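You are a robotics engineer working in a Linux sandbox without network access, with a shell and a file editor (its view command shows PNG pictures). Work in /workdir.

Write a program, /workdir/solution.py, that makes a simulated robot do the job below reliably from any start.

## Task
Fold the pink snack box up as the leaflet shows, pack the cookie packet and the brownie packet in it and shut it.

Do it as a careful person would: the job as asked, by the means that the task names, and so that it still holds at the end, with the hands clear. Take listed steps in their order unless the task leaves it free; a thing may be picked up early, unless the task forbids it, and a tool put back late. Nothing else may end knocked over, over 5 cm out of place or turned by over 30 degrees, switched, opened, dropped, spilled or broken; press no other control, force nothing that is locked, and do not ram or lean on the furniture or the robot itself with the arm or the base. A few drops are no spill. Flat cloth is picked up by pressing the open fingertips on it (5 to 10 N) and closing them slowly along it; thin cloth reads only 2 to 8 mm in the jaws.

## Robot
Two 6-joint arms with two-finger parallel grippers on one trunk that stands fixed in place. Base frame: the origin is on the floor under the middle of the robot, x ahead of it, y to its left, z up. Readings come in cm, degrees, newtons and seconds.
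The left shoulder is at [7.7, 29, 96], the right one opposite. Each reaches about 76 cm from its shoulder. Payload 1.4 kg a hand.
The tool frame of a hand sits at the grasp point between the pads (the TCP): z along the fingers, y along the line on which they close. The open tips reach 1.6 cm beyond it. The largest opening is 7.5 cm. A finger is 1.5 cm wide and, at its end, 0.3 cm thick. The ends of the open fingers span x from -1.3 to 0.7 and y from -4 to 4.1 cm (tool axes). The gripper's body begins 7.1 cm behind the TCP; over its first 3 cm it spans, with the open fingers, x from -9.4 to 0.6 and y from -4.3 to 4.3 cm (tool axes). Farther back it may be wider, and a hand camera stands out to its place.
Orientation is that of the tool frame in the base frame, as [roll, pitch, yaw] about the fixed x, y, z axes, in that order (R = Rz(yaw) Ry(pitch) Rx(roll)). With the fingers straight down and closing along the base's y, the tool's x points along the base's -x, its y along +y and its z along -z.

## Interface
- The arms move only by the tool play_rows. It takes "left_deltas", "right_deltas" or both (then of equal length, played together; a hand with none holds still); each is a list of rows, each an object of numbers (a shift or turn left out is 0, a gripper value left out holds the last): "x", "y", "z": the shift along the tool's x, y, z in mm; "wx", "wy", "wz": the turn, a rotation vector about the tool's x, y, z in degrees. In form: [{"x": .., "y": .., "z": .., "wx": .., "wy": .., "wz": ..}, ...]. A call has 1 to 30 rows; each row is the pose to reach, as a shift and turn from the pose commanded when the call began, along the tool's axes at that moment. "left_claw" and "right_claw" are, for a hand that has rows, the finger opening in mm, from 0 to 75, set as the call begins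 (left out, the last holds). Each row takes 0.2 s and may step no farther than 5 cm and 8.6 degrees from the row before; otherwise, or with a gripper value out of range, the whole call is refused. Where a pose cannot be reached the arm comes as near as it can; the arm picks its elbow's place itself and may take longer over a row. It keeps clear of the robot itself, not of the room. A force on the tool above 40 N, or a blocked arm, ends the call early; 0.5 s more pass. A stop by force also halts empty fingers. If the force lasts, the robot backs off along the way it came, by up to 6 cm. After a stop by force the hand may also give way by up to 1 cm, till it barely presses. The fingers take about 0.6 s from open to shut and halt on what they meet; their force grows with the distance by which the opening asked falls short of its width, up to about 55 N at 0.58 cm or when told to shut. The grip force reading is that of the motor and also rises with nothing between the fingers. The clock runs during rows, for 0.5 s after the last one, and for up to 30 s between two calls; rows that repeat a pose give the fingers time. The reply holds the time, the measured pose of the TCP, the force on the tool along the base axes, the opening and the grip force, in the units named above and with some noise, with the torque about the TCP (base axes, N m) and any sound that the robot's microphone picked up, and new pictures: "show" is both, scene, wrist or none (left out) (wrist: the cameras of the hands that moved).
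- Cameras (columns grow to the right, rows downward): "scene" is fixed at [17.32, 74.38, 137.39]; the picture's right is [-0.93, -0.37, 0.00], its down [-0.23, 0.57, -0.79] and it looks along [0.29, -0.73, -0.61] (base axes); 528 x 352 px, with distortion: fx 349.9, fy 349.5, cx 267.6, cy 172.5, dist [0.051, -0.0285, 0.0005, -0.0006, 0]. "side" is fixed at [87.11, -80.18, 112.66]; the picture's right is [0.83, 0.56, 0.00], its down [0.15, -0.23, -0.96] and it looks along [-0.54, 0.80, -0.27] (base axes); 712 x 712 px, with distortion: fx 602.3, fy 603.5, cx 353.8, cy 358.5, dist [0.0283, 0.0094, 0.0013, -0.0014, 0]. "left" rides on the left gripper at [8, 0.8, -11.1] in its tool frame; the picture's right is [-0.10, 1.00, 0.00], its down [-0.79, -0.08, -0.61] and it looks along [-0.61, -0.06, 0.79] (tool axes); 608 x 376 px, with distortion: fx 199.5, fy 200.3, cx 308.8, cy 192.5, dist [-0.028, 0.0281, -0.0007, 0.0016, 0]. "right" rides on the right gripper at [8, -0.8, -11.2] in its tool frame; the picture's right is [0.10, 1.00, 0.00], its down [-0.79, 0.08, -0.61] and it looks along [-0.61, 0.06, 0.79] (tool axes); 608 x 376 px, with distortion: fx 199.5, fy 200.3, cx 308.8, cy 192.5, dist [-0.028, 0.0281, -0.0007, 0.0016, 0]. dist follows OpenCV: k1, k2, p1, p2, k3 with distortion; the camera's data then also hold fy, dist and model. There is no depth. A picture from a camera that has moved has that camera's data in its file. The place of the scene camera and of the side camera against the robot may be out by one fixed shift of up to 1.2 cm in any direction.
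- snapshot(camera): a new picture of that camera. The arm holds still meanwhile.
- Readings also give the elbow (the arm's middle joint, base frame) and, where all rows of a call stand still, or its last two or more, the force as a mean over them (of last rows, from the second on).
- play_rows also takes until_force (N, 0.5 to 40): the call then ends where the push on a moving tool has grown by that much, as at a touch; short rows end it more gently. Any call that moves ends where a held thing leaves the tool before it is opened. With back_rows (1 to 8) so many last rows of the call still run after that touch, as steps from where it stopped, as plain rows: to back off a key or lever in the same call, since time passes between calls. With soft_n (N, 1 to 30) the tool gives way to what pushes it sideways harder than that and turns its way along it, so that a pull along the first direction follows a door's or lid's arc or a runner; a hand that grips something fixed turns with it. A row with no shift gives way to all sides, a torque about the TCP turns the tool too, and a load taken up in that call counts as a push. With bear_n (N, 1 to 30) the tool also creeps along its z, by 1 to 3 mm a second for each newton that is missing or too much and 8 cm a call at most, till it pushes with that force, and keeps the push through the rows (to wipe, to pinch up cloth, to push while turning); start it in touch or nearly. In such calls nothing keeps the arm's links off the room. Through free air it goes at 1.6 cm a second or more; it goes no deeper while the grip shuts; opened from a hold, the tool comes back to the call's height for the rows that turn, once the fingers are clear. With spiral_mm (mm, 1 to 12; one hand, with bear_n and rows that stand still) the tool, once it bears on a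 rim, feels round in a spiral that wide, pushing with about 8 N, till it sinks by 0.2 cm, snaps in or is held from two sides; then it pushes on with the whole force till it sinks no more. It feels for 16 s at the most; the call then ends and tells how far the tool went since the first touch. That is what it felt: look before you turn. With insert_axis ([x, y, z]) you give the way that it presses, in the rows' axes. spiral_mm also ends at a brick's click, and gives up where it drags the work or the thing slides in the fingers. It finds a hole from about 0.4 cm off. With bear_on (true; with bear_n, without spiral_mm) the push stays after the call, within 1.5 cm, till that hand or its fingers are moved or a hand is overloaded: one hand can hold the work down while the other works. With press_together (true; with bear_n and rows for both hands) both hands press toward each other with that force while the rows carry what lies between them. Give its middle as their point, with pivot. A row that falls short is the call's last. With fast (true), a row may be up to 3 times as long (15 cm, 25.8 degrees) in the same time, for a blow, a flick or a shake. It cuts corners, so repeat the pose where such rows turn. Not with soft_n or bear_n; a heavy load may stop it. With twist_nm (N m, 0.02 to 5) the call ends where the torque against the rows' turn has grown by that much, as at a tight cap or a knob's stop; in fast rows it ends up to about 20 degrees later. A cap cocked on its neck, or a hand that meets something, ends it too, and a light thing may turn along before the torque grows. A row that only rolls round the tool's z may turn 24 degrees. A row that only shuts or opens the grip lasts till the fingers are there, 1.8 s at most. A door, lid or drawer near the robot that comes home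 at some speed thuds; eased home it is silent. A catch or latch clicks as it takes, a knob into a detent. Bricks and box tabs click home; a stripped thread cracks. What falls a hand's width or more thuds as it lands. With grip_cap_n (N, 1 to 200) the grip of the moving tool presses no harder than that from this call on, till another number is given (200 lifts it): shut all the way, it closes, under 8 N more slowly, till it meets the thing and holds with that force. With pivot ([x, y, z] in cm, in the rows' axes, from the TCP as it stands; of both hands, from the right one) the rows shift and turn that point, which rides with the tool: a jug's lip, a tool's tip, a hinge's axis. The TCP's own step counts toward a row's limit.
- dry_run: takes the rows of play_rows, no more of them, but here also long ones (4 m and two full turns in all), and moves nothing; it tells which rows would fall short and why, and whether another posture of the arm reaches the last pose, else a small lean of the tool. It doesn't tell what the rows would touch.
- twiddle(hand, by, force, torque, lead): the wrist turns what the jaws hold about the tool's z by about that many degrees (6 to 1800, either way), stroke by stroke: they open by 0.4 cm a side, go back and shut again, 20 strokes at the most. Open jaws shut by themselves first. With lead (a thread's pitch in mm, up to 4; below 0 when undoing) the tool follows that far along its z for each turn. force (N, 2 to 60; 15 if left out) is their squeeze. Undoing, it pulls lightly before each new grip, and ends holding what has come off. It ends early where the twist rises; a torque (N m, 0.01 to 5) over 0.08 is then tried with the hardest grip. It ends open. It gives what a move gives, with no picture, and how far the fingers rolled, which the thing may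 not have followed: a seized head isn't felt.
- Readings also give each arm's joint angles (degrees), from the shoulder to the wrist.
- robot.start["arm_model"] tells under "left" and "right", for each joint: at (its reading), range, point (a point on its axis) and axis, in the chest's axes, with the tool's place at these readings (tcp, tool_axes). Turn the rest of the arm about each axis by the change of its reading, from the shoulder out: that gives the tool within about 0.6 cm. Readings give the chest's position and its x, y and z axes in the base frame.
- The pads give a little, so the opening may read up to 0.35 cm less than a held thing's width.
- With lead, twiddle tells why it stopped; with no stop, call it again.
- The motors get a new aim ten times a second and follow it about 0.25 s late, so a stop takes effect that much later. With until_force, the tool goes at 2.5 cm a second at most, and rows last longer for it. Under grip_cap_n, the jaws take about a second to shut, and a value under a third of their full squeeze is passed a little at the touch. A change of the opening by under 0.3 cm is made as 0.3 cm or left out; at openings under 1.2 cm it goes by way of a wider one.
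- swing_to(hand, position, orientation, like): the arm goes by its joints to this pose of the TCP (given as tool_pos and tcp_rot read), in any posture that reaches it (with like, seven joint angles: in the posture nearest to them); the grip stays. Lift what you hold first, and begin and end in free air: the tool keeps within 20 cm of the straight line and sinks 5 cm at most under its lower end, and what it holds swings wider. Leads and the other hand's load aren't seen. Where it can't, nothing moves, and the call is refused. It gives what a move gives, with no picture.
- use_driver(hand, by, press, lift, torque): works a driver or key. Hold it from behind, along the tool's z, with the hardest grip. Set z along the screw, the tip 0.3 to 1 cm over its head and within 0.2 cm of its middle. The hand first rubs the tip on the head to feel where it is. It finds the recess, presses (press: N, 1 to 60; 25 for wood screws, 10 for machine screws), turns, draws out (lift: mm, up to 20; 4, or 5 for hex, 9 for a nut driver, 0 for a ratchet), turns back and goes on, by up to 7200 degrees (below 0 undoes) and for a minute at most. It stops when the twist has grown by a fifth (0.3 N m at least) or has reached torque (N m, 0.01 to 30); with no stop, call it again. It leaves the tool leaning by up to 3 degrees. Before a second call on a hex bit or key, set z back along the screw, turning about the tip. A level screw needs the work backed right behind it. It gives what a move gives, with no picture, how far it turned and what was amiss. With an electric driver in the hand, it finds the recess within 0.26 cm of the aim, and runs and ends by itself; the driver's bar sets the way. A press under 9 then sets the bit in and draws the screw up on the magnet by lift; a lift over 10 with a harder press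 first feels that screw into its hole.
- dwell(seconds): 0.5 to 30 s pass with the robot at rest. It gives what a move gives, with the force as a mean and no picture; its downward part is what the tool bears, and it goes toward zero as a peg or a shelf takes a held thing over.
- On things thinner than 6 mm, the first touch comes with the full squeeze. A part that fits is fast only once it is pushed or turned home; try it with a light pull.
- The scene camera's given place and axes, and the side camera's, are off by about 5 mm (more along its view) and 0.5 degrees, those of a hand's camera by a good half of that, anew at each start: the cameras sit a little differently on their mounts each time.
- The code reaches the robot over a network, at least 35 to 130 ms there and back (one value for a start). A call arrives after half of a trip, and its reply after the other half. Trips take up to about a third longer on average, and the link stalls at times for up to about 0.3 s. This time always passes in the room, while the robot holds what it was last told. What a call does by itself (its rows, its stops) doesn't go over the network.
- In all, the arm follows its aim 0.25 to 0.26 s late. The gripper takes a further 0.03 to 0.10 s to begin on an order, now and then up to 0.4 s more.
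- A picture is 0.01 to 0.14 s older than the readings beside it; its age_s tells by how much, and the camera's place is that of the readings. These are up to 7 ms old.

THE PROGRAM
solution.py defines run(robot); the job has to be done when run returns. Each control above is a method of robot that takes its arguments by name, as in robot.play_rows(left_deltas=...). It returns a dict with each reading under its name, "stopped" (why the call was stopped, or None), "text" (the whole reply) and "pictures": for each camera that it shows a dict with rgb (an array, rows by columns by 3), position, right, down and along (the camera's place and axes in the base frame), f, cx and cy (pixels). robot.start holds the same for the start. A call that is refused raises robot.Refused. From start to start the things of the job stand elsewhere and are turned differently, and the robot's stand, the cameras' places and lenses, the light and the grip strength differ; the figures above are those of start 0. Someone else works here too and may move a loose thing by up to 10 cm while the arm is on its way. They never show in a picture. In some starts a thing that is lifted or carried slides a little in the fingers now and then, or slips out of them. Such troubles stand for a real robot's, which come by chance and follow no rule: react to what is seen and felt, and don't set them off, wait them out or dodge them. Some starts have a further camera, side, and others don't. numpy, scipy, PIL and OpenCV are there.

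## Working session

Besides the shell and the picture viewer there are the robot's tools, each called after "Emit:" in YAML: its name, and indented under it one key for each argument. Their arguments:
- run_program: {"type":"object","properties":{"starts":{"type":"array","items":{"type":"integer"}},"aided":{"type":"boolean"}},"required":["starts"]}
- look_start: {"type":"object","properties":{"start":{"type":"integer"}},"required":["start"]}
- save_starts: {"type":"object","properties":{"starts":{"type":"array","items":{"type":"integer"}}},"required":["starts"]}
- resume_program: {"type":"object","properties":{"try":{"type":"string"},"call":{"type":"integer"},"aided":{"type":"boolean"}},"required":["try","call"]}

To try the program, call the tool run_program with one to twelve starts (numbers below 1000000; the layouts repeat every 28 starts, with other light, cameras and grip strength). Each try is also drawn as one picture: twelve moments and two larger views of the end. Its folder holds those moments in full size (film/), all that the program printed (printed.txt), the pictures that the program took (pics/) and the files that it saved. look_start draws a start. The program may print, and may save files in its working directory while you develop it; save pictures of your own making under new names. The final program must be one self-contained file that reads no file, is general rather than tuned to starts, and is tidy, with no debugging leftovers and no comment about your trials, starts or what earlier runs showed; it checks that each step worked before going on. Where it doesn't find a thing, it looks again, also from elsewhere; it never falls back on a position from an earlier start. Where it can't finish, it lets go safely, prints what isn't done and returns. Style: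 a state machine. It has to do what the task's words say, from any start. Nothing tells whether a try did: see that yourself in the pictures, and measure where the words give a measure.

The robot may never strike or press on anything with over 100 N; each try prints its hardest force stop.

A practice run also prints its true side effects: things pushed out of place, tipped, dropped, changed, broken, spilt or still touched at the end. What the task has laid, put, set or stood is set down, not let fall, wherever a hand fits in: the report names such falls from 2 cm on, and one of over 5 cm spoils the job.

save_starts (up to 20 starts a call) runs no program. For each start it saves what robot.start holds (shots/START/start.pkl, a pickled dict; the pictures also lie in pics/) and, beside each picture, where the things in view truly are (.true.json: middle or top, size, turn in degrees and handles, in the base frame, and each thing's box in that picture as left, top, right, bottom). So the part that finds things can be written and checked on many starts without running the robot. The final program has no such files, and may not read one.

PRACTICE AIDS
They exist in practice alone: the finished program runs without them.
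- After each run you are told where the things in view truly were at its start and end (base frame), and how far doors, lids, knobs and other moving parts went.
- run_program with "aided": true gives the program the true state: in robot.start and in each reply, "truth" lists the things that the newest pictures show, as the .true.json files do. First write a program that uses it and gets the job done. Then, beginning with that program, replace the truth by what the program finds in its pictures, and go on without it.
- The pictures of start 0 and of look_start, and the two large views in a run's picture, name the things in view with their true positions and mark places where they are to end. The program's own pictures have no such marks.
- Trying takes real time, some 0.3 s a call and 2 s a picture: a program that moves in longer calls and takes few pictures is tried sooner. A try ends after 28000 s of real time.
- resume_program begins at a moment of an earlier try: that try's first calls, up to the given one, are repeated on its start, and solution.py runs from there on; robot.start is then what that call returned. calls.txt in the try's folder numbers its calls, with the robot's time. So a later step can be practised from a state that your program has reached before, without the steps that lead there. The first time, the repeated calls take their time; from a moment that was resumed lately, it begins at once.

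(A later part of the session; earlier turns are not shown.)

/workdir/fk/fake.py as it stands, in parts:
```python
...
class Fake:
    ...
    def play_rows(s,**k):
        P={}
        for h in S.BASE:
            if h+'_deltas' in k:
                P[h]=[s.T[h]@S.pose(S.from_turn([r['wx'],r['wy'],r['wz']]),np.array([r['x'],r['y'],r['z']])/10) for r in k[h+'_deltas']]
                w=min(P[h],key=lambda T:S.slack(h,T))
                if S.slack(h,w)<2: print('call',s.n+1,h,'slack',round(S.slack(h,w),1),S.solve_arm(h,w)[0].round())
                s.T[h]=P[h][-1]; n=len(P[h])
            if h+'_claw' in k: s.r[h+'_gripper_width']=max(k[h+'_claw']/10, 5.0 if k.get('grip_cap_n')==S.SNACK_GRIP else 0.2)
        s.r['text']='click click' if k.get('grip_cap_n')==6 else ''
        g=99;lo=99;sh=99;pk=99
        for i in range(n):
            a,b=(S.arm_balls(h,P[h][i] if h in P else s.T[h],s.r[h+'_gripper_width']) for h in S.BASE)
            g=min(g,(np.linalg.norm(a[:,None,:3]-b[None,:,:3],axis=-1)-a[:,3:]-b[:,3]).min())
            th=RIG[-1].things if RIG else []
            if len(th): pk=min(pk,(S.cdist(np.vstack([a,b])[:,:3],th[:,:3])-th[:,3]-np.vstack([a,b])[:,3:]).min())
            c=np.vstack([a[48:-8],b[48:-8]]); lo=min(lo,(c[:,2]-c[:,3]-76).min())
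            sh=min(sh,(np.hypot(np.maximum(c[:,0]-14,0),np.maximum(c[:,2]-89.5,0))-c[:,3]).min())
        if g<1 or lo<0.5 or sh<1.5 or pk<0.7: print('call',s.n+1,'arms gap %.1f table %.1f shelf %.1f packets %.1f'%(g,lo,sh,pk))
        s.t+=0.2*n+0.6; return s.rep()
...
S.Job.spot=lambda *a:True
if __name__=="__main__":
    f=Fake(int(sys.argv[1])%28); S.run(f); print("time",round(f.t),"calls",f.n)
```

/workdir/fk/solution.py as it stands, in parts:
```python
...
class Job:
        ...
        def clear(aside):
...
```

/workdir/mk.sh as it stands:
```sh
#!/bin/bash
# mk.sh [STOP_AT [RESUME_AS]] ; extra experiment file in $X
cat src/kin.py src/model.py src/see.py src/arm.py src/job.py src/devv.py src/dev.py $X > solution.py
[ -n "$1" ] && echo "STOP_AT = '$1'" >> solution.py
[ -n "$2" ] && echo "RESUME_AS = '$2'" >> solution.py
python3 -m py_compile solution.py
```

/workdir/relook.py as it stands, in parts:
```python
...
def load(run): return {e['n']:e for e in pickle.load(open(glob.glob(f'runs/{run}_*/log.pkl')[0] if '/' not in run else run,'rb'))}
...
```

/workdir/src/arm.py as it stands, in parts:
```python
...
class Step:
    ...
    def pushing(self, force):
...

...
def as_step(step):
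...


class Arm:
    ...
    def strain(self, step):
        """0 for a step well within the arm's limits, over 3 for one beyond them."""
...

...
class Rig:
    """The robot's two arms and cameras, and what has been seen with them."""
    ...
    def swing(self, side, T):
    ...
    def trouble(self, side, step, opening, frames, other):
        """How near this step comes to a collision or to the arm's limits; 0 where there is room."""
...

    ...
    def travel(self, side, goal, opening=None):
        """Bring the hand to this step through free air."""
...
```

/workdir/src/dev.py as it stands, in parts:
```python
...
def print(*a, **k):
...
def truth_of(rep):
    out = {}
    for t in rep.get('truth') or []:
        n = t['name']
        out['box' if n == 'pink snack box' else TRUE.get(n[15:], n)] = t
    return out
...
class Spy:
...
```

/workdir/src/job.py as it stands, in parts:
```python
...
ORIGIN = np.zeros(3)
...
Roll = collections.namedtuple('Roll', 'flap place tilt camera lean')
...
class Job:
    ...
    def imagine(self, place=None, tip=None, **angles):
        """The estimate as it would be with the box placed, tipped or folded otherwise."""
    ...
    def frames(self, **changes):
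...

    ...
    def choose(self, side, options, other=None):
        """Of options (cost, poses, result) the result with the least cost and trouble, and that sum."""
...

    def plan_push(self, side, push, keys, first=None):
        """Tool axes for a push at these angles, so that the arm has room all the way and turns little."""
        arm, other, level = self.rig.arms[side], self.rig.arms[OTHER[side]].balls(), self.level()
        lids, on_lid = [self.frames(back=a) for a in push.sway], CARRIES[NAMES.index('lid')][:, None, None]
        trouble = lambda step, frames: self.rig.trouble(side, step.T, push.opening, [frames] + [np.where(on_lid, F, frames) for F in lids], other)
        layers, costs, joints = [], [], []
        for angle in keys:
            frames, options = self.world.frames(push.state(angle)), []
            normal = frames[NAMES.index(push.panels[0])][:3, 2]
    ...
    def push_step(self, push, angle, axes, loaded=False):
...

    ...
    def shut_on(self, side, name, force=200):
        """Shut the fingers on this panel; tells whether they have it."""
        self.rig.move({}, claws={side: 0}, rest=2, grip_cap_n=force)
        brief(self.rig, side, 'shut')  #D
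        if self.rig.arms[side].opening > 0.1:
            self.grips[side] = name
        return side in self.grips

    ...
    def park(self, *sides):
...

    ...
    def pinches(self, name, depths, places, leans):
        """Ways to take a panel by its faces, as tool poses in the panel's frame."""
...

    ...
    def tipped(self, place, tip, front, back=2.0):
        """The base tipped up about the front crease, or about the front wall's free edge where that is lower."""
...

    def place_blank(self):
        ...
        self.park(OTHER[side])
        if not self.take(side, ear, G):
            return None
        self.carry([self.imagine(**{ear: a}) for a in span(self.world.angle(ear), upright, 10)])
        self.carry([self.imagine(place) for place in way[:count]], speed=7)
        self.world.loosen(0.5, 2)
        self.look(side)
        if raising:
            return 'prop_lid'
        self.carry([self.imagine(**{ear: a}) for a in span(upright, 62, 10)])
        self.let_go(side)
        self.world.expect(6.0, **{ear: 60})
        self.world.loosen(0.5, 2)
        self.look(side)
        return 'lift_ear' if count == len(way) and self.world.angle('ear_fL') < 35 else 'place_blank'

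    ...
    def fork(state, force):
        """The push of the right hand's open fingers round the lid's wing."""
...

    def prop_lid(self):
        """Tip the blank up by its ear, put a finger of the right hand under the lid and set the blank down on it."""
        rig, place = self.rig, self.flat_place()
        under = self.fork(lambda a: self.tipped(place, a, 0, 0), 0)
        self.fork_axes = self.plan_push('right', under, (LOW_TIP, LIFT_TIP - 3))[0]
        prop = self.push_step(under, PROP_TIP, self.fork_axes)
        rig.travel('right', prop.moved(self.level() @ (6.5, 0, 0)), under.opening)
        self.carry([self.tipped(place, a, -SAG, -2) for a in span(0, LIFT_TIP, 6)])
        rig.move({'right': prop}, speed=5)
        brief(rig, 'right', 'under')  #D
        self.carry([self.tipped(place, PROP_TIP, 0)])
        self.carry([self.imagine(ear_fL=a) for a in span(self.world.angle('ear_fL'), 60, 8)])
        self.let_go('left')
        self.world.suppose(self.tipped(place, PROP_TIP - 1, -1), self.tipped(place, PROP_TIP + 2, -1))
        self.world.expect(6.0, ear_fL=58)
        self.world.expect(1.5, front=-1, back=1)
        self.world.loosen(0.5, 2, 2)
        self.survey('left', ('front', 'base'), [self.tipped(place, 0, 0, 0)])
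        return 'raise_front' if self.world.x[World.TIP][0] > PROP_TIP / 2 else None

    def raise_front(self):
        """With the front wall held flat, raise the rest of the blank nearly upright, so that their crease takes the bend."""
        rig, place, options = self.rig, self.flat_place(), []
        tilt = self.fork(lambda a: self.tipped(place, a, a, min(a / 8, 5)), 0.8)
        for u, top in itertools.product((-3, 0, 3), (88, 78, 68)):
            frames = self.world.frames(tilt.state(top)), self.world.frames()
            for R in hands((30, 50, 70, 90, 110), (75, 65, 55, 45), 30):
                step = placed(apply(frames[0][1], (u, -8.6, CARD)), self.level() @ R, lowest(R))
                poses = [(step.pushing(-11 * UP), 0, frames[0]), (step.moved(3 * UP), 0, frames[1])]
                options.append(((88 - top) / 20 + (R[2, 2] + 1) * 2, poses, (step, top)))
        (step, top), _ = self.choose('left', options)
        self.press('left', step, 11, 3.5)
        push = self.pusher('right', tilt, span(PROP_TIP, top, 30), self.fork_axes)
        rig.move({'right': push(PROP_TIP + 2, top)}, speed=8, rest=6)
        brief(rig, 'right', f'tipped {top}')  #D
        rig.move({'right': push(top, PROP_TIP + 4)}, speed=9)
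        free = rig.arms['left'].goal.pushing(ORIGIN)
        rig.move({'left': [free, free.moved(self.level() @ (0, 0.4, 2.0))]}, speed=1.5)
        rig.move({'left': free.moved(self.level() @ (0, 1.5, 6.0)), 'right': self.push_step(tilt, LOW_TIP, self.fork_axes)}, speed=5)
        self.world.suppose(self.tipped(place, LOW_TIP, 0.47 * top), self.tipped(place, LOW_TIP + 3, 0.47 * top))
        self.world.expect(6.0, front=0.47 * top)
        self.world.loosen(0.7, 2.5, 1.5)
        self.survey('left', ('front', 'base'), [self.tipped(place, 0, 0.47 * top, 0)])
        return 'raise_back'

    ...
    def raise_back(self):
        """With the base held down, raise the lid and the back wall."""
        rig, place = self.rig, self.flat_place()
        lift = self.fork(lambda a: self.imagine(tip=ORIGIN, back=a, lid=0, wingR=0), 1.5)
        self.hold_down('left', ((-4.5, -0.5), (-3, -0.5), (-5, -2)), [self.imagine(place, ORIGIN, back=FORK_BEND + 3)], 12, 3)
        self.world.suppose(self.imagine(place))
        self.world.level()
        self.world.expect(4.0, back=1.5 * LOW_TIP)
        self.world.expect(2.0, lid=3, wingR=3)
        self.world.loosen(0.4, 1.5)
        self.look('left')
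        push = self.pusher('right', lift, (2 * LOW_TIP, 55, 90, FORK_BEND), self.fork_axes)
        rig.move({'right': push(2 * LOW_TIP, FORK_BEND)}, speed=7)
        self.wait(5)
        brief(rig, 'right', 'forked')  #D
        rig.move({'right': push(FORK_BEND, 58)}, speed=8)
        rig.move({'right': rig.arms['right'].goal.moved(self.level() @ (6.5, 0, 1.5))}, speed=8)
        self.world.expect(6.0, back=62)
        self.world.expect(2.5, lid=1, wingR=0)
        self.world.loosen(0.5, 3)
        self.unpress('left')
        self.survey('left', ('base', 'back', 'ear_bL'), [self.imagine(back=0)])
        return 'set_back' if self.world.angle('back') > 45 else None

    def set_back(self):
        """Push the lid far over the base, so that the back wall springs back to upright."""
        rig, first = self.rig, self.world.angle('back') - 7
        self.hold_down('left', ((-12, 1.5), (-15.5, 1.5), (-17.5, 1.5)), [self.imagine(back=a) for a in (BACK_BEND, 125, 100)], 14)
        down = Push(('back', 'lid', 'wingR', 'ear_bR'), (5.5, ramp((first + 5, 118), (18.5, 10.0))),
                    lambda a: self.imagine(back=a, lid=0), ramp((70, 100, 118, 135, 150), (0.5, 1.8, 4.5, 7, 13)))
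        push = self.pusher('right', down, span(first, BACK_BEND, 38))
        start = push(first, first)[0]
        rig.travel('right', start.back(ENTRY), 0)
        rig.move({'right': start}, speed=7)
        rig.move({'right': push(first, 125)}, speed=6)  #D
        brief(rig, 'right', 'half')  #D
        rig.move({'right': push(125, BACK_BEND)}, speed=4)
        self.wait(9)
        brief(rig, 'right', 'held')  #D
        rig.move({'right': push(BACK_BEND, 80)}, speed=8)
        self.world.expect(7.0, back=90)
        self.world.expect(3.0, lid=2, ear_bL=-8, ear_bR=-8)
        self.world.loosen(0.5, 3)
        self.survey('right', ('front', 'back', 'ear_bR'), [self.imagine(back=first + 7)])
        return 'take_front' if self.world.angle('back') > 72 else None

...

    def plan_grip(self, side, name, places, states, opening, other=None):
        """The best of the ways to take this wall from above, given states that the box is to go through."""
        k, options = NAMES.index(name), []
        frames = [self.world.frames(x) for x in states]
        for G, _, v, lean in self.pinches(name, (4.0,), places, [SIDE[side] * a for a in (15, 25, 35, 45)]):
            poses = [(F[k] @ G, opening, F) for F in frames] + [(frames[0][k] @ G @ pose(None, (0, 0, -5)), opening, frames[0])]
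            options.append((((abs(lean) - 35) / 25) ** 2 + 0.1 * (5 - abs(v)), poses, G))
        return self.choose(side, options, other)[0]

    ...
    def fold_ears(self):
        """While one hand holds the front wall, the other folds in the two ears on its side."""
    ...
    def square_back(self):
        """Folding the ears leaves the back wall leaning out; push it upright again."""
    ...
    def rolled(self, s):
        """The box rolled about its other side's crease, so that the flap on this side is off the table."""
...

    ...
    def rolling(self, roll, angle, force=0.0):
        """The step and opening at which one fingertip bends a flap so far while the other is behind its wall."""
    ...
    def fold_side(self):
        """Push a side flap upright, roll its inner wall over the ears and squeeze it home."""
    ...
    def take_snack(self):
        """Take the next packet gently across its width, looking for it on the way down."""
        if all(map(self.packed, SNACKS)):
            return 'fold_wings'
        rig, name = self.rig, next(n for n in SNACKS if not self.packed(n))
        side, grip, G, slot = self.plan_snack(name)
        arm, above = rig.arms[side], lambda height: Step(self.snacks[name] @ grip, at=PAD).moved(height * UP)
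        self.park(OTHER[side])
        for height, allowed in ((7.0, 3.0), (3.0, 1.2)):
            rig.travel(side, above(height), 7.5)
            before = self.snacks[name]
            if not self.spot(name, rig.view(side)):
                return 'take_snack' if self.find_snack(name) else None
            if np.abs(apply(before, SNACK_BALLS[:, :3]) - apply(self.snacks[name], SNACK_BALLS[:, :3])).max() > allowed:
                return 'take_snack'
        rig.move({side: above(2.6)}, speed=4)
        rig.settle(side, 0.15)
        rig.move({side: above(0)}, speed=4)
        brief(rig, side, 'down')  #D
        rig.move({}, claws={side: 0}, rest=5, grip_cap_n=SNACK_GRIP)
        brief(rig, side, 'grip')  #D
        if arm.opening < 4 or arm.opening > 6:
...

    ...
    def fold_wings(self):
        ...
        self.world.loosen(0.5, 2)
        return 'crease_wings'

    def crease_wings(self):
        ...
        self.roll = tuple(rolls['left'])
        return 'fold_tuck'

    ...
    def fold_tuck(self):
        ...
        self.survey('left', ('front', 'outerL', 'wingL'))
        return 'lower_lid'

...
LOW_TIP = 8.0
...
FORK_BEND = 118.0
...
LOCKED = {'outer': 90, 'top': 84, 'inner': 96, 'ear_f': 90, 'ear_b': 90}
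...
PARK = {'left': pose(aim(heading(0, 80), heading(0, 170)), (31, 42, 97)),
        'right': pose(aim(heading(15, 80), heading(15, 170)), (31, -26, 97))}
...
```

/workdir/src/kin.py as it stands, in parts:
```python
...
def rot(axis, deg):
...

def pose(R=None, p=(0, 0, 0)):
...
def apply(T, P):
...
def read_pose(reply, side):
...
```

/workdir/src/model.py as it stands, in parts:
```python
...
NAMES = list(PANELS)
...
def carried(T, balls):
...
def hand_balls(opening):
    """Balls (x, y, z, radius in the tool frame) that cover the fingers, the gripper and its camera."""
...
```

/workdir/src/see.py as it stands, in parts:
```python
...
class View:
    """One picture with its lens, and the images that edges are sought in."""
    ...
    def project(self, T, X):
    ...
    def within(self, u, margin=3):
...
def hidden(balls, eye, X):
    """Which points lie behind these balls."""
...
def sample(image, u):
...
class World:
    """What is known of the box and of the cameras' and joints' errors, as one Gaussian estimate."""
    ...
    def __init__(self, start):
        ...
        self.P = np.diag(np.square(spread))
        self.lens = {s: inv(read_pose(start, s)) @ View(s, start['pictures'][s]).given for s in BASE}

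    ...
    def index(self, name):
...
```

View /workdir/runs/033_start25/film.png

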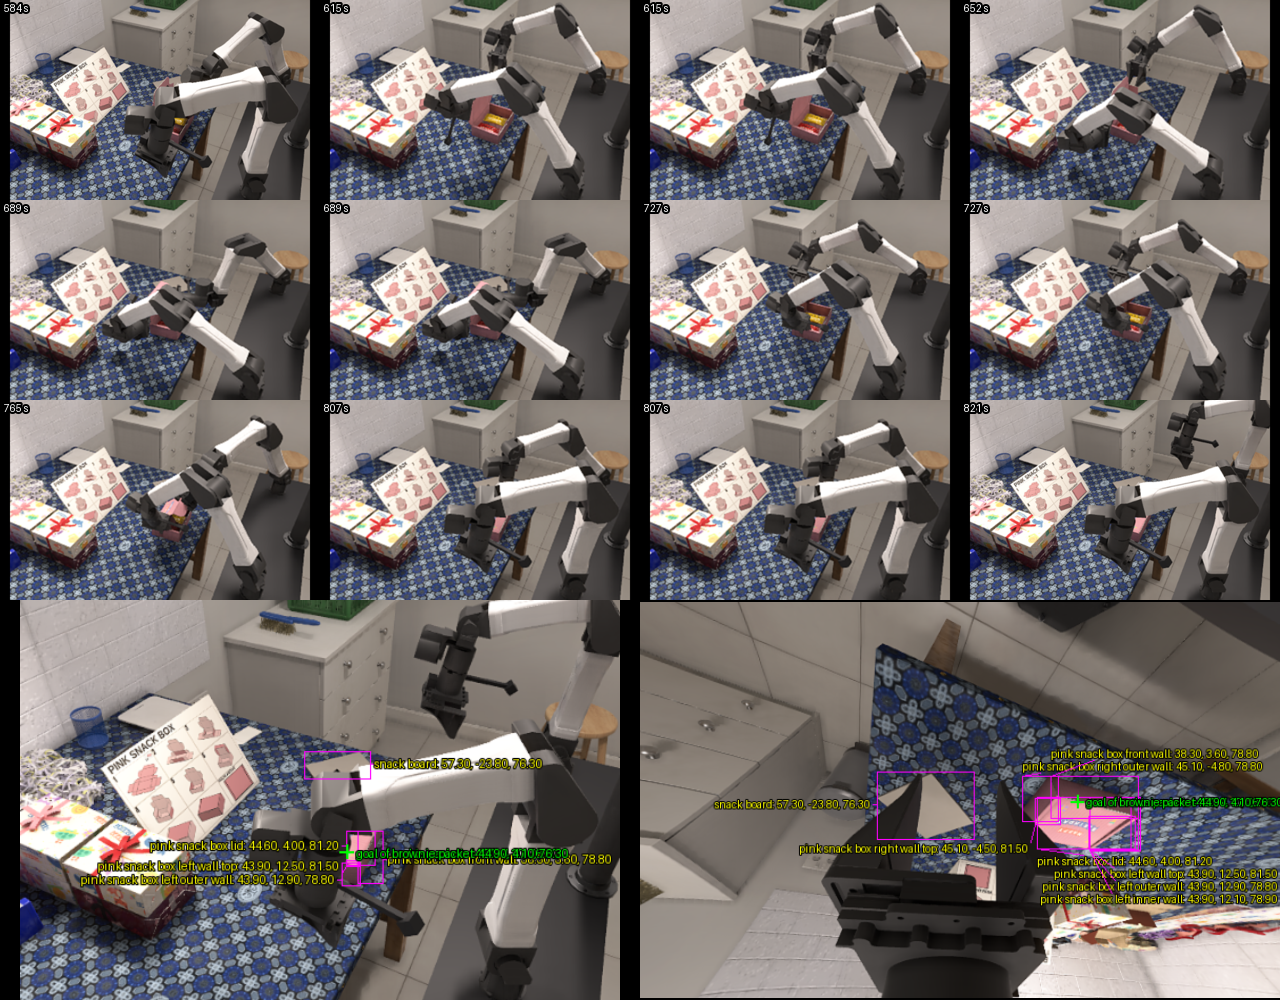

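```bash
cd /workdir && cp src/job.py src/job_033.bak
cat runs/033_start25/printed.txt | tail -5; cat runs/033_start25/calls.txt | tail -3
```

```text
353 807.1 s play_rows
354 810.2 s play_rows
355 820.8 s dwell
```

```bash
cd /workdir && cat > t16.py <<'EOF'
import json, numpy as np, cv2, solution as S
edges={0:26,1:30,2:32,3:26,4:31,5:31,6:26,7:26,8:36,9:25,10:21,11:24,12:26,13:37,14:33,15:25,16:26,17:26,18:26,19:26,20:24,21:22,22:23,23:32,24:26,25:32,26:31,27:29}
k=2.2; tiles=[]
names=set()
for n in range(28):
    th={}
    for c in ('scene','left','right','side'):
        try:
            for t in json.load(open(f'shots/{n}/pics/000_{c}.true.json'))['things']: th[t['name']]=t
        except FileNotFoundError: pass
    names|=set(th)
    im=np.full((int(85*k),int(112*k),3),255,np.uint8)
    px=lambda P: np.round(np.c_[(62-np.array(P)[:,1])*k,(85-np.array(P)[:,0])*k]).astype(np.int32)
    for y in range(-40,61,20): cv2.polylines(im,[px([(0,y),(85,y)])],False,(225,225,225) if y else (160,160,160))
    for x in (20,40,60,80): cv2.polylines(im,[px([(x,-50),(x,62)])],False,(225,225,225))
    cv2.polylines(im,[px([(edges[n],-50),(edges[n],62)])],False,(0,0,0))
    b=th['pink snack box']; B=S.pose(S.rot(S.UP,b['yaw']),b['centre'])
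    for o in S.OUTLINE: cv2.polylines(im,[px(S.apply(B,np.c_[o,[0]*len(o)]))],True,(200,80,220))
    line=f"{n:2d} e{edges[n]} box {b['centre'][0]:.0f},{b['centre'][1]:.0f},{b['yaw']:.0f}"
    for name,t in th.items():
        if name.startswith('pink'): continue
        T=S.pose(S.rot(S.UP,t.get('yaw',0)),t['centre']); sx,sy=np.array(t['size'][:2])/2
        cv2.polylines(im,[px(S.apply(T,[(-sx,-sy,0),(sx,-sy,0),(sx,sy,0),(-sx,sy,0)]))],True,(0,120,0) if 'board' in name else (0,0,200))
        if 'packet' not in name: line+=f" | {name[:8]} {t['centre'][0]:.0f},{t['centre'][1]:.0f},{t.get('yaw',0):.0f}"
    for y in (30,-30): cv2.circle(im,tuple(px([(6,y)])[0].tolist()),4,(0,0,0),-1)
    cv2.putText(im,str(n),(3,14),0,0.5,(0,0,0)); cv2.rectangle(im,(0,0),im.shape[1::-1],(0,0,0)); tiles.append(im); print(line)
print([n for n in names if not n.startswith('pink')])
cv2.imwrite('v/a.png',np.vstack([np.hstack(tiles[i:i+7]) for i in range(0,28,7)]))
EOF
python3 t16.py
```

```text
 0 e26 box 38,19,-75
 1 e30 box 52,18,7
 2 e32 box 45,11,-98
 3 e26 box 40,12,-77
 4 e31 box 46,24,-92
 5 e31 box 54,30,158 | snack bo 50,-9,-96
 6 e26 box 40,29,-90
 7 e26 box 40,18,-77
 8 e36 box 48,16,-88
 9 e25 box 46,14,51
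10 e21 box 43,21,-13
11 e24 box 36,27,-76
12 e26 box 38,27,-112
13 e37 box 49,23,-91
14 e33 box 45,22,-100
15 e25 box 41,13,-116 | snack bo 48,-18,40
16 e26 box 41,30,-121
17 e26 box 40,16,-98 | snack bo 41,-17,144
18 e26 box 41,30,-74
19 e26 box 45,19,-65
20 e24 box 42,24,-87
21 e22 box 38,8,-97
22 e23 box 33,29,-86
23 e32 box 44,14,-121
24 e26 box 41,21,-99
25 e32 box 45,7,-106
26 e31 box 46,28,-104
27 e29 box 52,2,29
['snack board', 'brownie packet', 'cookie packet']
```

View /workdir/v/a.png

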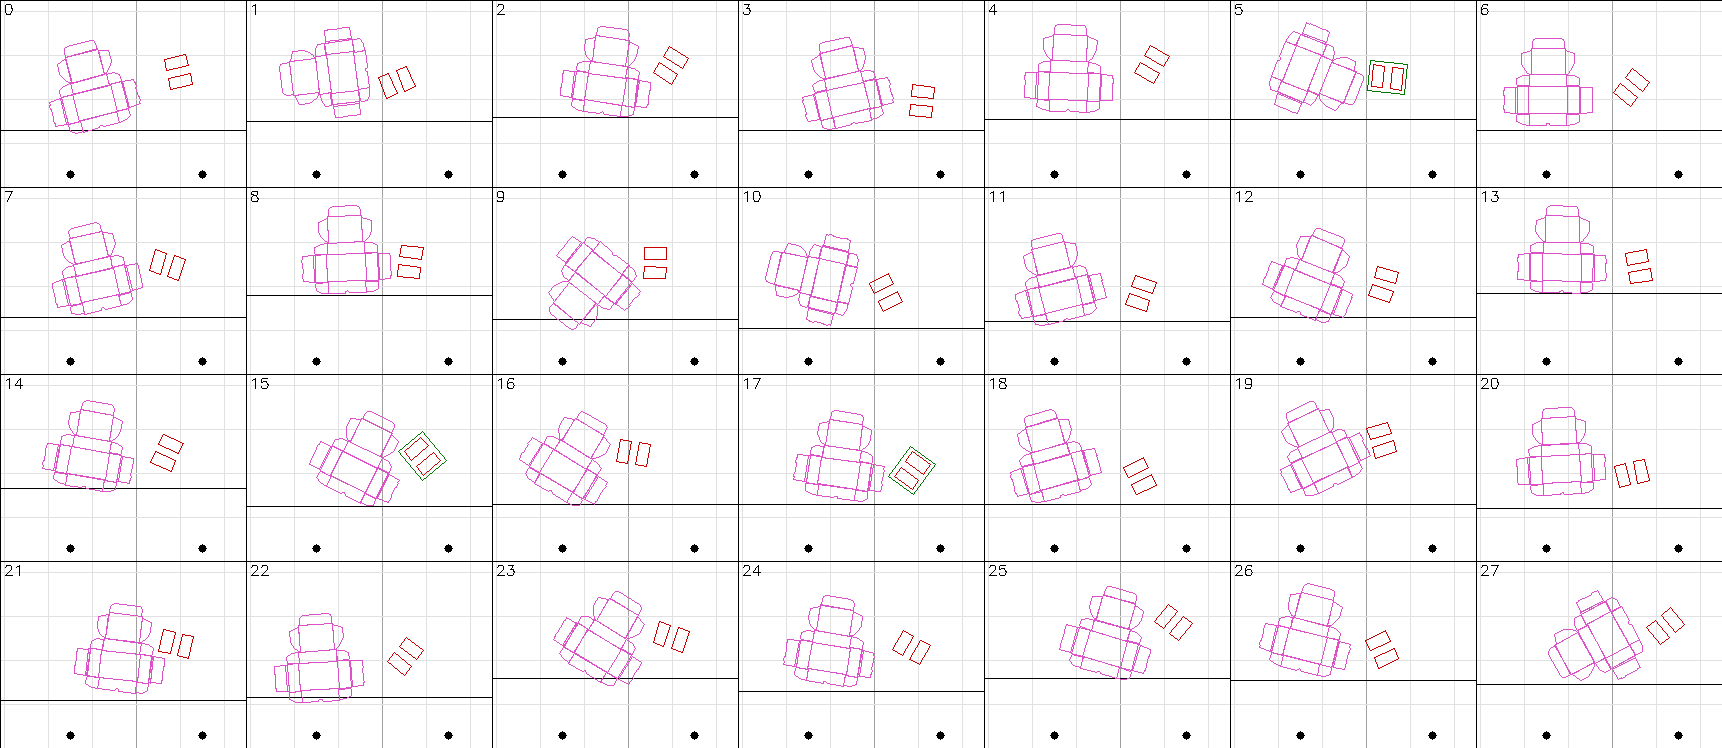

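```bash
cd /workdir && cat > t17.py <<'EOF'
import pickle, numpy as np, cv2, solution as S, sys
k=2.0; tiles=[]
for n in range(28):
    st=pickle.load(open(f'shots/{n}/start.pkl','rb'))
    xs=100-np.arange(int(88*k))/k; ys=62-np.arange(int(130*k))/k
    X=np.stack(np.broadcast_arrays(xs[:,None],ys[None,:],76.0),-1)
    im=np.zeros(X.shape,np.uint8)
    for c in ('scene','right') if len(sys.argv)<2 else sys.argv[1:]:
        if c not in st['pictures']: continue
        v=S.View(c,st['pictures'][c]); u=v.project(v.given,X); ok=v.within(u,1)
        if c=='right':
            T=S.read_pose(st,'right'); ok&=~S.hidden(S.carried(T,S.hand_balls(7.5)),v.given[:3,3],X.reshape(-1,3)).reshape(ok.shape)&(X[...,1]<-15)
        im[ok]=S.sample(v.rgb,u)[ok]
    for y in (-40,0): im[::4,int((62-y)*k)]=255
    im[int(60*k),::4]=255
    cv2.putText(im,str(n),(3,14),0,0.5,(255,255,0),2); tiles.append(im[...,::-1])
cv2.imwrite('v/a.png',np.vstack([np.hstack(tiles[i:i+7]) for i in range(0,28,7)]))
EOF
python3 t17.py scene
```

```text
(no output)
```

View /workdir/v/a.png

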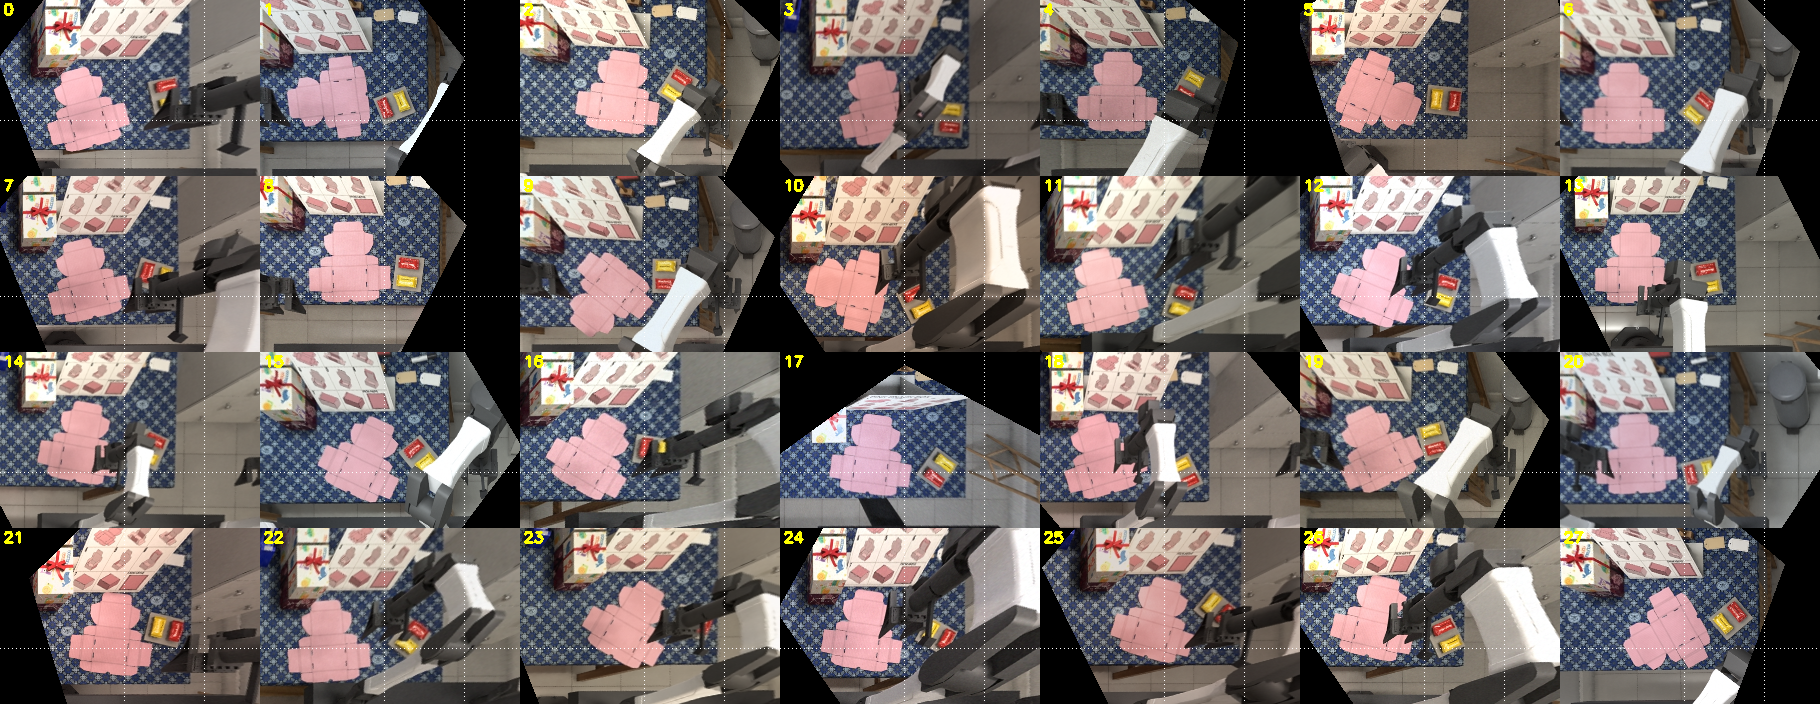

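```bash
cd /workdir
python3 - <<'EOF'
s=open('src/job.py').read()
old=s[s.index("        under = self.fork(lambda a: self.tipped(place, a, 0, 0), 0)"):s.index("        prop = self.push_step(under")]
new='''        under = self.fork(lambda a: self.tipped(place, a, 0, 0), 0)
        both = self.fork(lambda a: self.imagine(place, ORIGIN, back=max(a, 2 * LOW_TIP)) if a > 0 else
                         self.tipped(place, *[max(-a, LOW_TIP)] * 2), 1.2)
        self.fork_axes = self.plan_push('right', both, (-80, -45, -LOW_TIP, 60, FORK_BEND))[2]
'''
s=s.replace(old,new)
open('src/job.py','w').write(s)
EOF
./mk.sh; cat > maps.py <<'EOF'
import sys, os, time, itertools, collections, pickle
args=sys.argv[1:]; sys.argv=['x','25']
import fake, solution as S, numpy as np
S.print=lambda *a,**k:None
fake.print=lambda *a,**k:None
COST=[]
def explain(j, side, cost, poses, other):
    who=sys._getframe(1)
    while who.f_code.co_name in ('choose','plan_push','pusher','plan_grip'): who=who.f_back
    if who.f_code.co_name=='vantage': return
    poses=[(*p,other)[:4] for p in poses]
    COST.append((who.f_code.co_name+side[0], cost, max(j.rig.trouble(side,*p) for p in poses)))
S.explain=explain
def jump(g,side,goal,opening=None):
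    goal=S.as_step(goal); g.swing(side,goal.T); g.arms[side].goal=goal
    if opening is not None: g.robot.robot.r[side+'_gripper_width']=g.arms[side].opening=max(opening,0.2)
    return True
S.Rig.travel=jump
S.Job.vantage=lambda j,side,X: j.park(side)
S.Job.shift_box=lambda *a:None
def mv(g,paths,speed=0,turn=0,claws=None,rest=1,**k):
    f=g.robot.robot
    for h,p in paths.items():
        p=S.as_step(p[-1] if isinstance(p,list) else p); g.swing(h,p.T); g.arms[h].goal=p
    for h,w in (claws or {}).items(): f.r[h+'_gripper_width']=g.arms[h].opening=max(w,0.2)
    if k.get('grip_cap_n')==6: g.clicks+=2
    return True
S.Rig.move=mv
S.Rig.settle=lambda *a,**k:None
def make(place,**ang):
    f=fake.Fake(25); j=S.Job(S.Spy(f)); j.world.x[S.World.PLACE]=place
    for k,v in ang.items(): j.world.x[j.world.index(k)]=v
    for h in S.BASE: j.rig.swing(h,S.PARK[h])
    return j
EARS=dict(ear_fL=90,ear_bL=90); LK=lambda s:{n+s:a for n,a in S.LOCKED.items()}
def grip(j,side,name,G): j.rig.travel(side,j.world.frames()[S.NAMES.index(name)]@G,0); j.grips[side]=name
def A(place):
    j=make(place,ear_fL=85); k=S.NAMES.index('ear_fL'); F=[j.world.frames(x) for x in (j.world.x,j.tipped(np.array(place,float),S.LIFT_TIP,-S.SAG))]
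    G=j.choose('left',[(0,[(f[k]@G,0.3,f) for f in F],G) for G,*_ in j.pinches('ear_fL',(4.3,),(-8.9,),range(-40,31,7))])[0]; grip(j,'left','ear_fL',G)
    for st in ('prop_lid','raise_front','raise_back','set_back','take_front'): getattr(j,st)()
def B(place):
    j=make(place,front=90,back=85,ear_fL=55); grip(j,'right','front',j.plan_grip('right','front',(4,5),[j.world.x],0.3)); j.fold_ears()
def C(place):
    j=make(place,front=90,back=85,**EARS); grip(j,'left','front',j.plan_grip('left','front',(-3,-4,-5),[j.world.x,j.rolled(1)],0.3)); j.fold_ears(); j.square_back(); j.fold_side()
def D(place):
    j=make(place,front=90,back=88,**EARS,**LK('R')); r=S.Roll('innerR',0,30,-1,22); j.rig.travel('right',j.rolling(r,180)[0],0); j.grips['right']='outerR'
    COST.append(('holdr',0,j.rig.arms['right'].strain(j.rig.arms['right'].goal.pushing(-8*S.UP)))); j.fold_side()
def F(place):
    j=make(place,front=89,back=89,**LK('R'),**LK('L'))
    for st in ('fold_wings','crease_wings','fold_tuck','lower_lid','tuck_in'): getattr(j,st)()
if __name__=='__main__':
    for place in itertools.product(*map(eval,args[1:4])):
        COST.clear(); t=time.time(); globals()[args[0]](place)
        print(args[0],place,f'max {max(c[2] for c in COST):.1f}',' '.join(f'{n}:{c:.1f}/{w:.1f}' for n,c,w in COST if w>0.9),f'{time.time()-t:.0f}s',flush=True)
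EOF
export OMP_NUM_THREADS=1 OPENBLAS_NUM_THREADS=1; for p in A B C D F; do python3 maps.py $p "(43,)" "(3,)" "(-90,)"; done
```

```text
A (43, 3, -90) max 1.5 set_backr:6.0/1.5 10s
B (43, 3, -90) max 0.3  8s
C (43, 3, -90) max 0.9 square_backr:2.0/0.9 8s
D (43, 3, -90) max 0.2  0s
F (43, 3, -90) max 0.4  6s
```

```bash
cd /workdir && cp solution.py /tmp/sol_maps.py && export OMP_NUM_THREADS=1 OPENBLAS_NUM_THREADS=1; (python3 maps.py A "(36,42,48)" "(6,14,22,29)" "(-120,-105,-90,-75)" > mapA.txt 2>&1 &) ; python3 maps.py C "(36,42,47)" "(10,16,22,28)" "(-140,-125,-110,-95,-80)" > mapC.txt 2>&1; sleep 20; cat mapA.txt mapC.txt
```

```text
A (36, 6, -120) max 0.3  10s
A (36, 6, -105) max 0.7  11s
A (36, 6, -90) max 1.4 set_backr:4.3/1.4 13s
A (36, 6, -75) max 2.3 Al:2.3/2.3 set_backr:7.3/2.3 12s
A (36, 14, -120) max 0.3  11s
A (36, 14, -105) max 0.7  11s
A (36, 14, -90) max 1.7 set_backr:4.8/1.7 10s
A (36, 14, -75) max 2.3 Al:2.3/2.3 set_backr:7.6/1.5 9s
A (36, 22, -120) max 1.1 hold_downl:2.1/1.1 8s
A (36, 22, -105) max 1.0 set_backr:3.0/1.0 9s
A (36, 22, -90) max 1.5 set_backr:5.4/1.5 9s
A (36, 22, -75) max 2.3 Al:2.3/2.3 set_backr:7.9/1.6 7s
A (36, 29, -120) max 2.2 hold_downl:3.5/2.2 7s
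A (36, 29, -105) max 1.2 set_backr:4.5/1.2 9s
A (36, 29, -90) max 2.9 set_backr:9.2/2.9 10s
A (36, 29, -75) max 51.4 Al:2.3/2.3 prop_lidr:12.1/3.8 raise_frontr:6.9/3.7 raise_backr:7.4/3.7 set_backr:62.6/51.4 9s
A (42, 6, -120) max 0.7  9s
A (42, 6, -105) max 0.7  8s
A (42, 6, -90) max 1.4 set_backr:5.2/1.4 9s
A (42, 6, -75) max 1.8 set_backr:9.5/1.8 8s
A (42, 14, -120) max 0.6  8s
A (42, 14, -105) max 0.7  8s
A (42, 14, -90) max 1.5 set_backr:6.2/1.5 8s
A (42, 14, -75) max 6.2 set_backr:15.0/6.2 9s
A (42, 22, -120) max 0.5  9s
A (42, 22, -105) max 0.9  9s
A (42, 22, -90) max 2.6 set_backr:9.0/2.6 9s
A (42, 22, -75) max 70.9 prop_lidr:11.8/3.8 raise_frontr:7.2/3.7 raise_backr:7.5/3.7 set_backr:81.1/70.9 7s
A (42, 29, -120) max 2.2 hold_downl:3.5/2.2 8s
A (42, 29, -105) max 1.2 set_backr:6.9/1.2 8s
A (42, 29, -90) max 19.1 set_backr:27.6/19.1 8s
A (42, 29, -75) max 145.1 prop_lidr:105.0/51.4 raise_frontr:51.3/34.9 raise_backr:97.4/74.6 set_backr:296.2/145.1 8s
A (48, 6, -120) max 0.7  9s
A (48, 6, -105) max 1.4 set_backr:5.2/1.4 9s
A (48, 6, -90) max 1.5 set_backr:7.6/1.5 9s
A (48, 6, -75) max 46.4 prop_lidr:13.4/3.8 raise_frontr:8.8/3.7 raise_backr:8.3/3.7 set_backr:55.7/46.4 7s
A (48, 14, -120) max 1.0 set_backr:3.0/1.0 8s
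A (48, 14, -105) max 1.4 set_backr:5.4/1.4 8s
A (48, 14, -90) max 1.7 set_backr:7.9/1.7 10s
A (48, 14, -75) max 70.0 prop_lidr:12.7/3.8 raise_frontr:8.4/3.7 raise_backr:8.4/3.7 set_backr:140.9/70.0 10s
A (48, 22, -120) max 0.7  8s
A (48, 22, -105) max 1.8 set_backr:7.8/1.8 8s
A (48, 22, -90) max 34.2 prop_lidr:5.3/1.0 set_backr:45.1/34.2 7s
A (48, 22, -75) max 196.5 prop_lidr:97.4/48.6 raise_frontr:73.0/42.9 raise_backr:132.0/91.6 set_backr:363.9/196.5 8s
A (48, 29, -120) max 7.0 hold_downl:3.5/2.2 take_frontr:7.2/7.0 9s
A (48, 29, -105) max 4.0 set_backr:12.4/4.0 8s
A (48, 29, -90) max 105.8 prop_lidr:56.6/36.1 raise_frontr:38.2/29.5 raise_backr:73.0/64.3 set_backr:208.5/105.8 take_frontr:7.4/7.3 9s
A (48, 29, -75) max 530.1 prop_lidr:636.2/282.3 raise_frontr:489.9/279.0 raise_backr:610.7/367.1 set_backr:996.4/530.1 take_frontr:16.9/16.7 8s
C (36, 10, -140) max 53.7 fold_earr:3.9/2.0 fold_sider:54.3/53.7 11s
C (36, 10, -125) max 20.9 fold_sider:21.6/20.9 12s
C (36, 10, -110) max 13.1 fold_sider:13.6/13.1 15s
C (36, 10, -95) max 0.3  12s
C (36, 10, -80) max 0.9 square_backr:2.0/0.9 10s
C (36, 16, -140) max 59.9 fold_earr:3.9/2.0 fold_sider:60.5/59.9 12s
C (36, 16, -125) max 20.9 fold_sider:21.6/20.9 13s
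C (36, 16, -110) max 13.1 fold_sider:13.6/13.1 10s
C (36, 16, -95) max 0.3  10s
C (36, 16, -80) max 0.9 square_backr:2.0/0.9 9s
C (36, 22, -140) max 92.5 fold_earr:8.9/6.8 fold_sider:92.7/92.5 11s
C (36, 22, -125) max 23.4 fold_sider:24.1/23.4 10s
C (36, 22, -110) max 13.1 fold_sider:13.6/13.1 11s
C (36, 22, -95) max 0.5  9s
C (36, 22, -80) max 0.9 square_backr:2.1/0.9 9s
C (36, 28, -140) max 524.5 fold_earr:16.0/11.3 fold_sider:524.7/524.5 9s
C (36, 28, -125) max 323.9 fold_earr:2.2/1.0 fold_sider:324.1/323.9 9s
C (36, 28, -110) max 180.3 fold_sider:180.7/180.3 9s
C (36, 28, -95) max 23.1 square_backr:2.1/1.0 fold_sider:23.6/23.1 8s
C (36, 28, -80) max 1.9 square_backr:3.8/1.9 7s
C (42, 10, -140) max 15.7 fold_sider:16.3/15.7 10s
C (42, 10, -125) max 4.1 fold_sider:4.7/4.1 10s
C (42, 10, -110) max 0.3  10s
C (42, 10, -95) max 0.9 square_backr:2.0/0.9 10s
C (42, 10, -80) max 1.1 square_backr:2.7/1.1 9s
C (42, 16, -140) max 19.7 fold_sider:20.4/19.7 10s
C (42, 16, -125) max 4.1 fold_sider:4.7/4.1 9s
C (42, 16, -110) max 7.6 fold_sider:7.8/7.6 10s
C (42, 16, -95) max 0.9 square_backr:2.0/0.9 8s
C (42, 16, -80) max 1.4 square_backr:3.4/1.4 8s
C (42, 22, -140) max 244.0 fold_sider:244.2/244.0 10s
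C (42, 22, -125) max 122.1 fold_sider:122.3/122.1 9s
C (42, 22, -110) max 18.4 fold_sider:18.9/18.4 8s
C (42, 22, -95) max 1.2 square_backr:2.0/1.2 9s
C (42, 22, -80) max 2.0 square_backr:4.0/2.0 9s
C (42, 28, -140) max 804.2 fold_sider:804.4/804.2 10s
C (42, 28, -125) max 560.6 fold_sider:560.8/560.6 9s
C (42, 28, -110) max 311.0 fold_sider:311.3/311.0 8s
C (42, 28, -95) max 90.7 square_backr:2.2/1.1 fold_sider:91.1/90.7 8s
C (42, 28, -80) max 48.0 square_backr:51.2/48.0 fold_sider:18.1/17.6 7s
C (47, 10, -140) max 4.3 Cl:2.2/1.4 fold_sider:4.8/4.3 11s
C (47, 10, -125) max 0.7  11s
C (47, 10, -110) max 0.3  10s
C (47, 10, -95) max 0.9 square_backr:2.0/0.9 9s
C (47, 10, -80) max 1.6 fold_earr:3.6/1.6 square_backr:3.6/1.6 8s
C (47, 16, -140) max 94.7 Cl:2.9/2.1 fold_sider:94.9/94.7 8s
C (47, 16, -125) max 30.6 fold_sider:30.9/30.6 8s
C (47, 16, -110) max 8.7 fold_sider:9.0/8.7 8s
C (47, 16, -95) max 0.9 square_backr:2.1/0.9 8s
C (47, 16, -80) max 19.0 square_backr:22.3/19.0 7s
C (47, 22, -140) max 461.2 Cl:5.5/4.7 fold_sider:461.4/461.2 8s
C (47, 22, -125) max 295.3 fold_sider:295.5/295.3 8s
C (47, 22, -110) max 83.4 fold_sider:83.9/83.4 8s
C (47, 22, -95) max 11.3 square_backr:3.8/1.9 fold_sider:11.8/11.3 7s
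C (47, 22, -80) max 72.4 fold_earr:3.7/1.6 square_backr:82.6/72.4 7s
C (47, 28, -140) max 1136.9 Cl:14.4/13.6 fold_sider:1137.1/1136.9 7s
C (47, 28, -125) max 857.7 fold_sider:857.9/857.7 7s
C (47, 28, -110) max 486.1 fold_sider:486.6/486.1 6s
C (47, 28, -95) max 218.3 square_backr:6.2/4.3 fold_sider:218.8/218.3 6s
C (47, 28, -80) max 174.6 fold_earr:14.3/11.7 square_backr:276.7/174.6 fold_sider:97.6/97.2 7s
```

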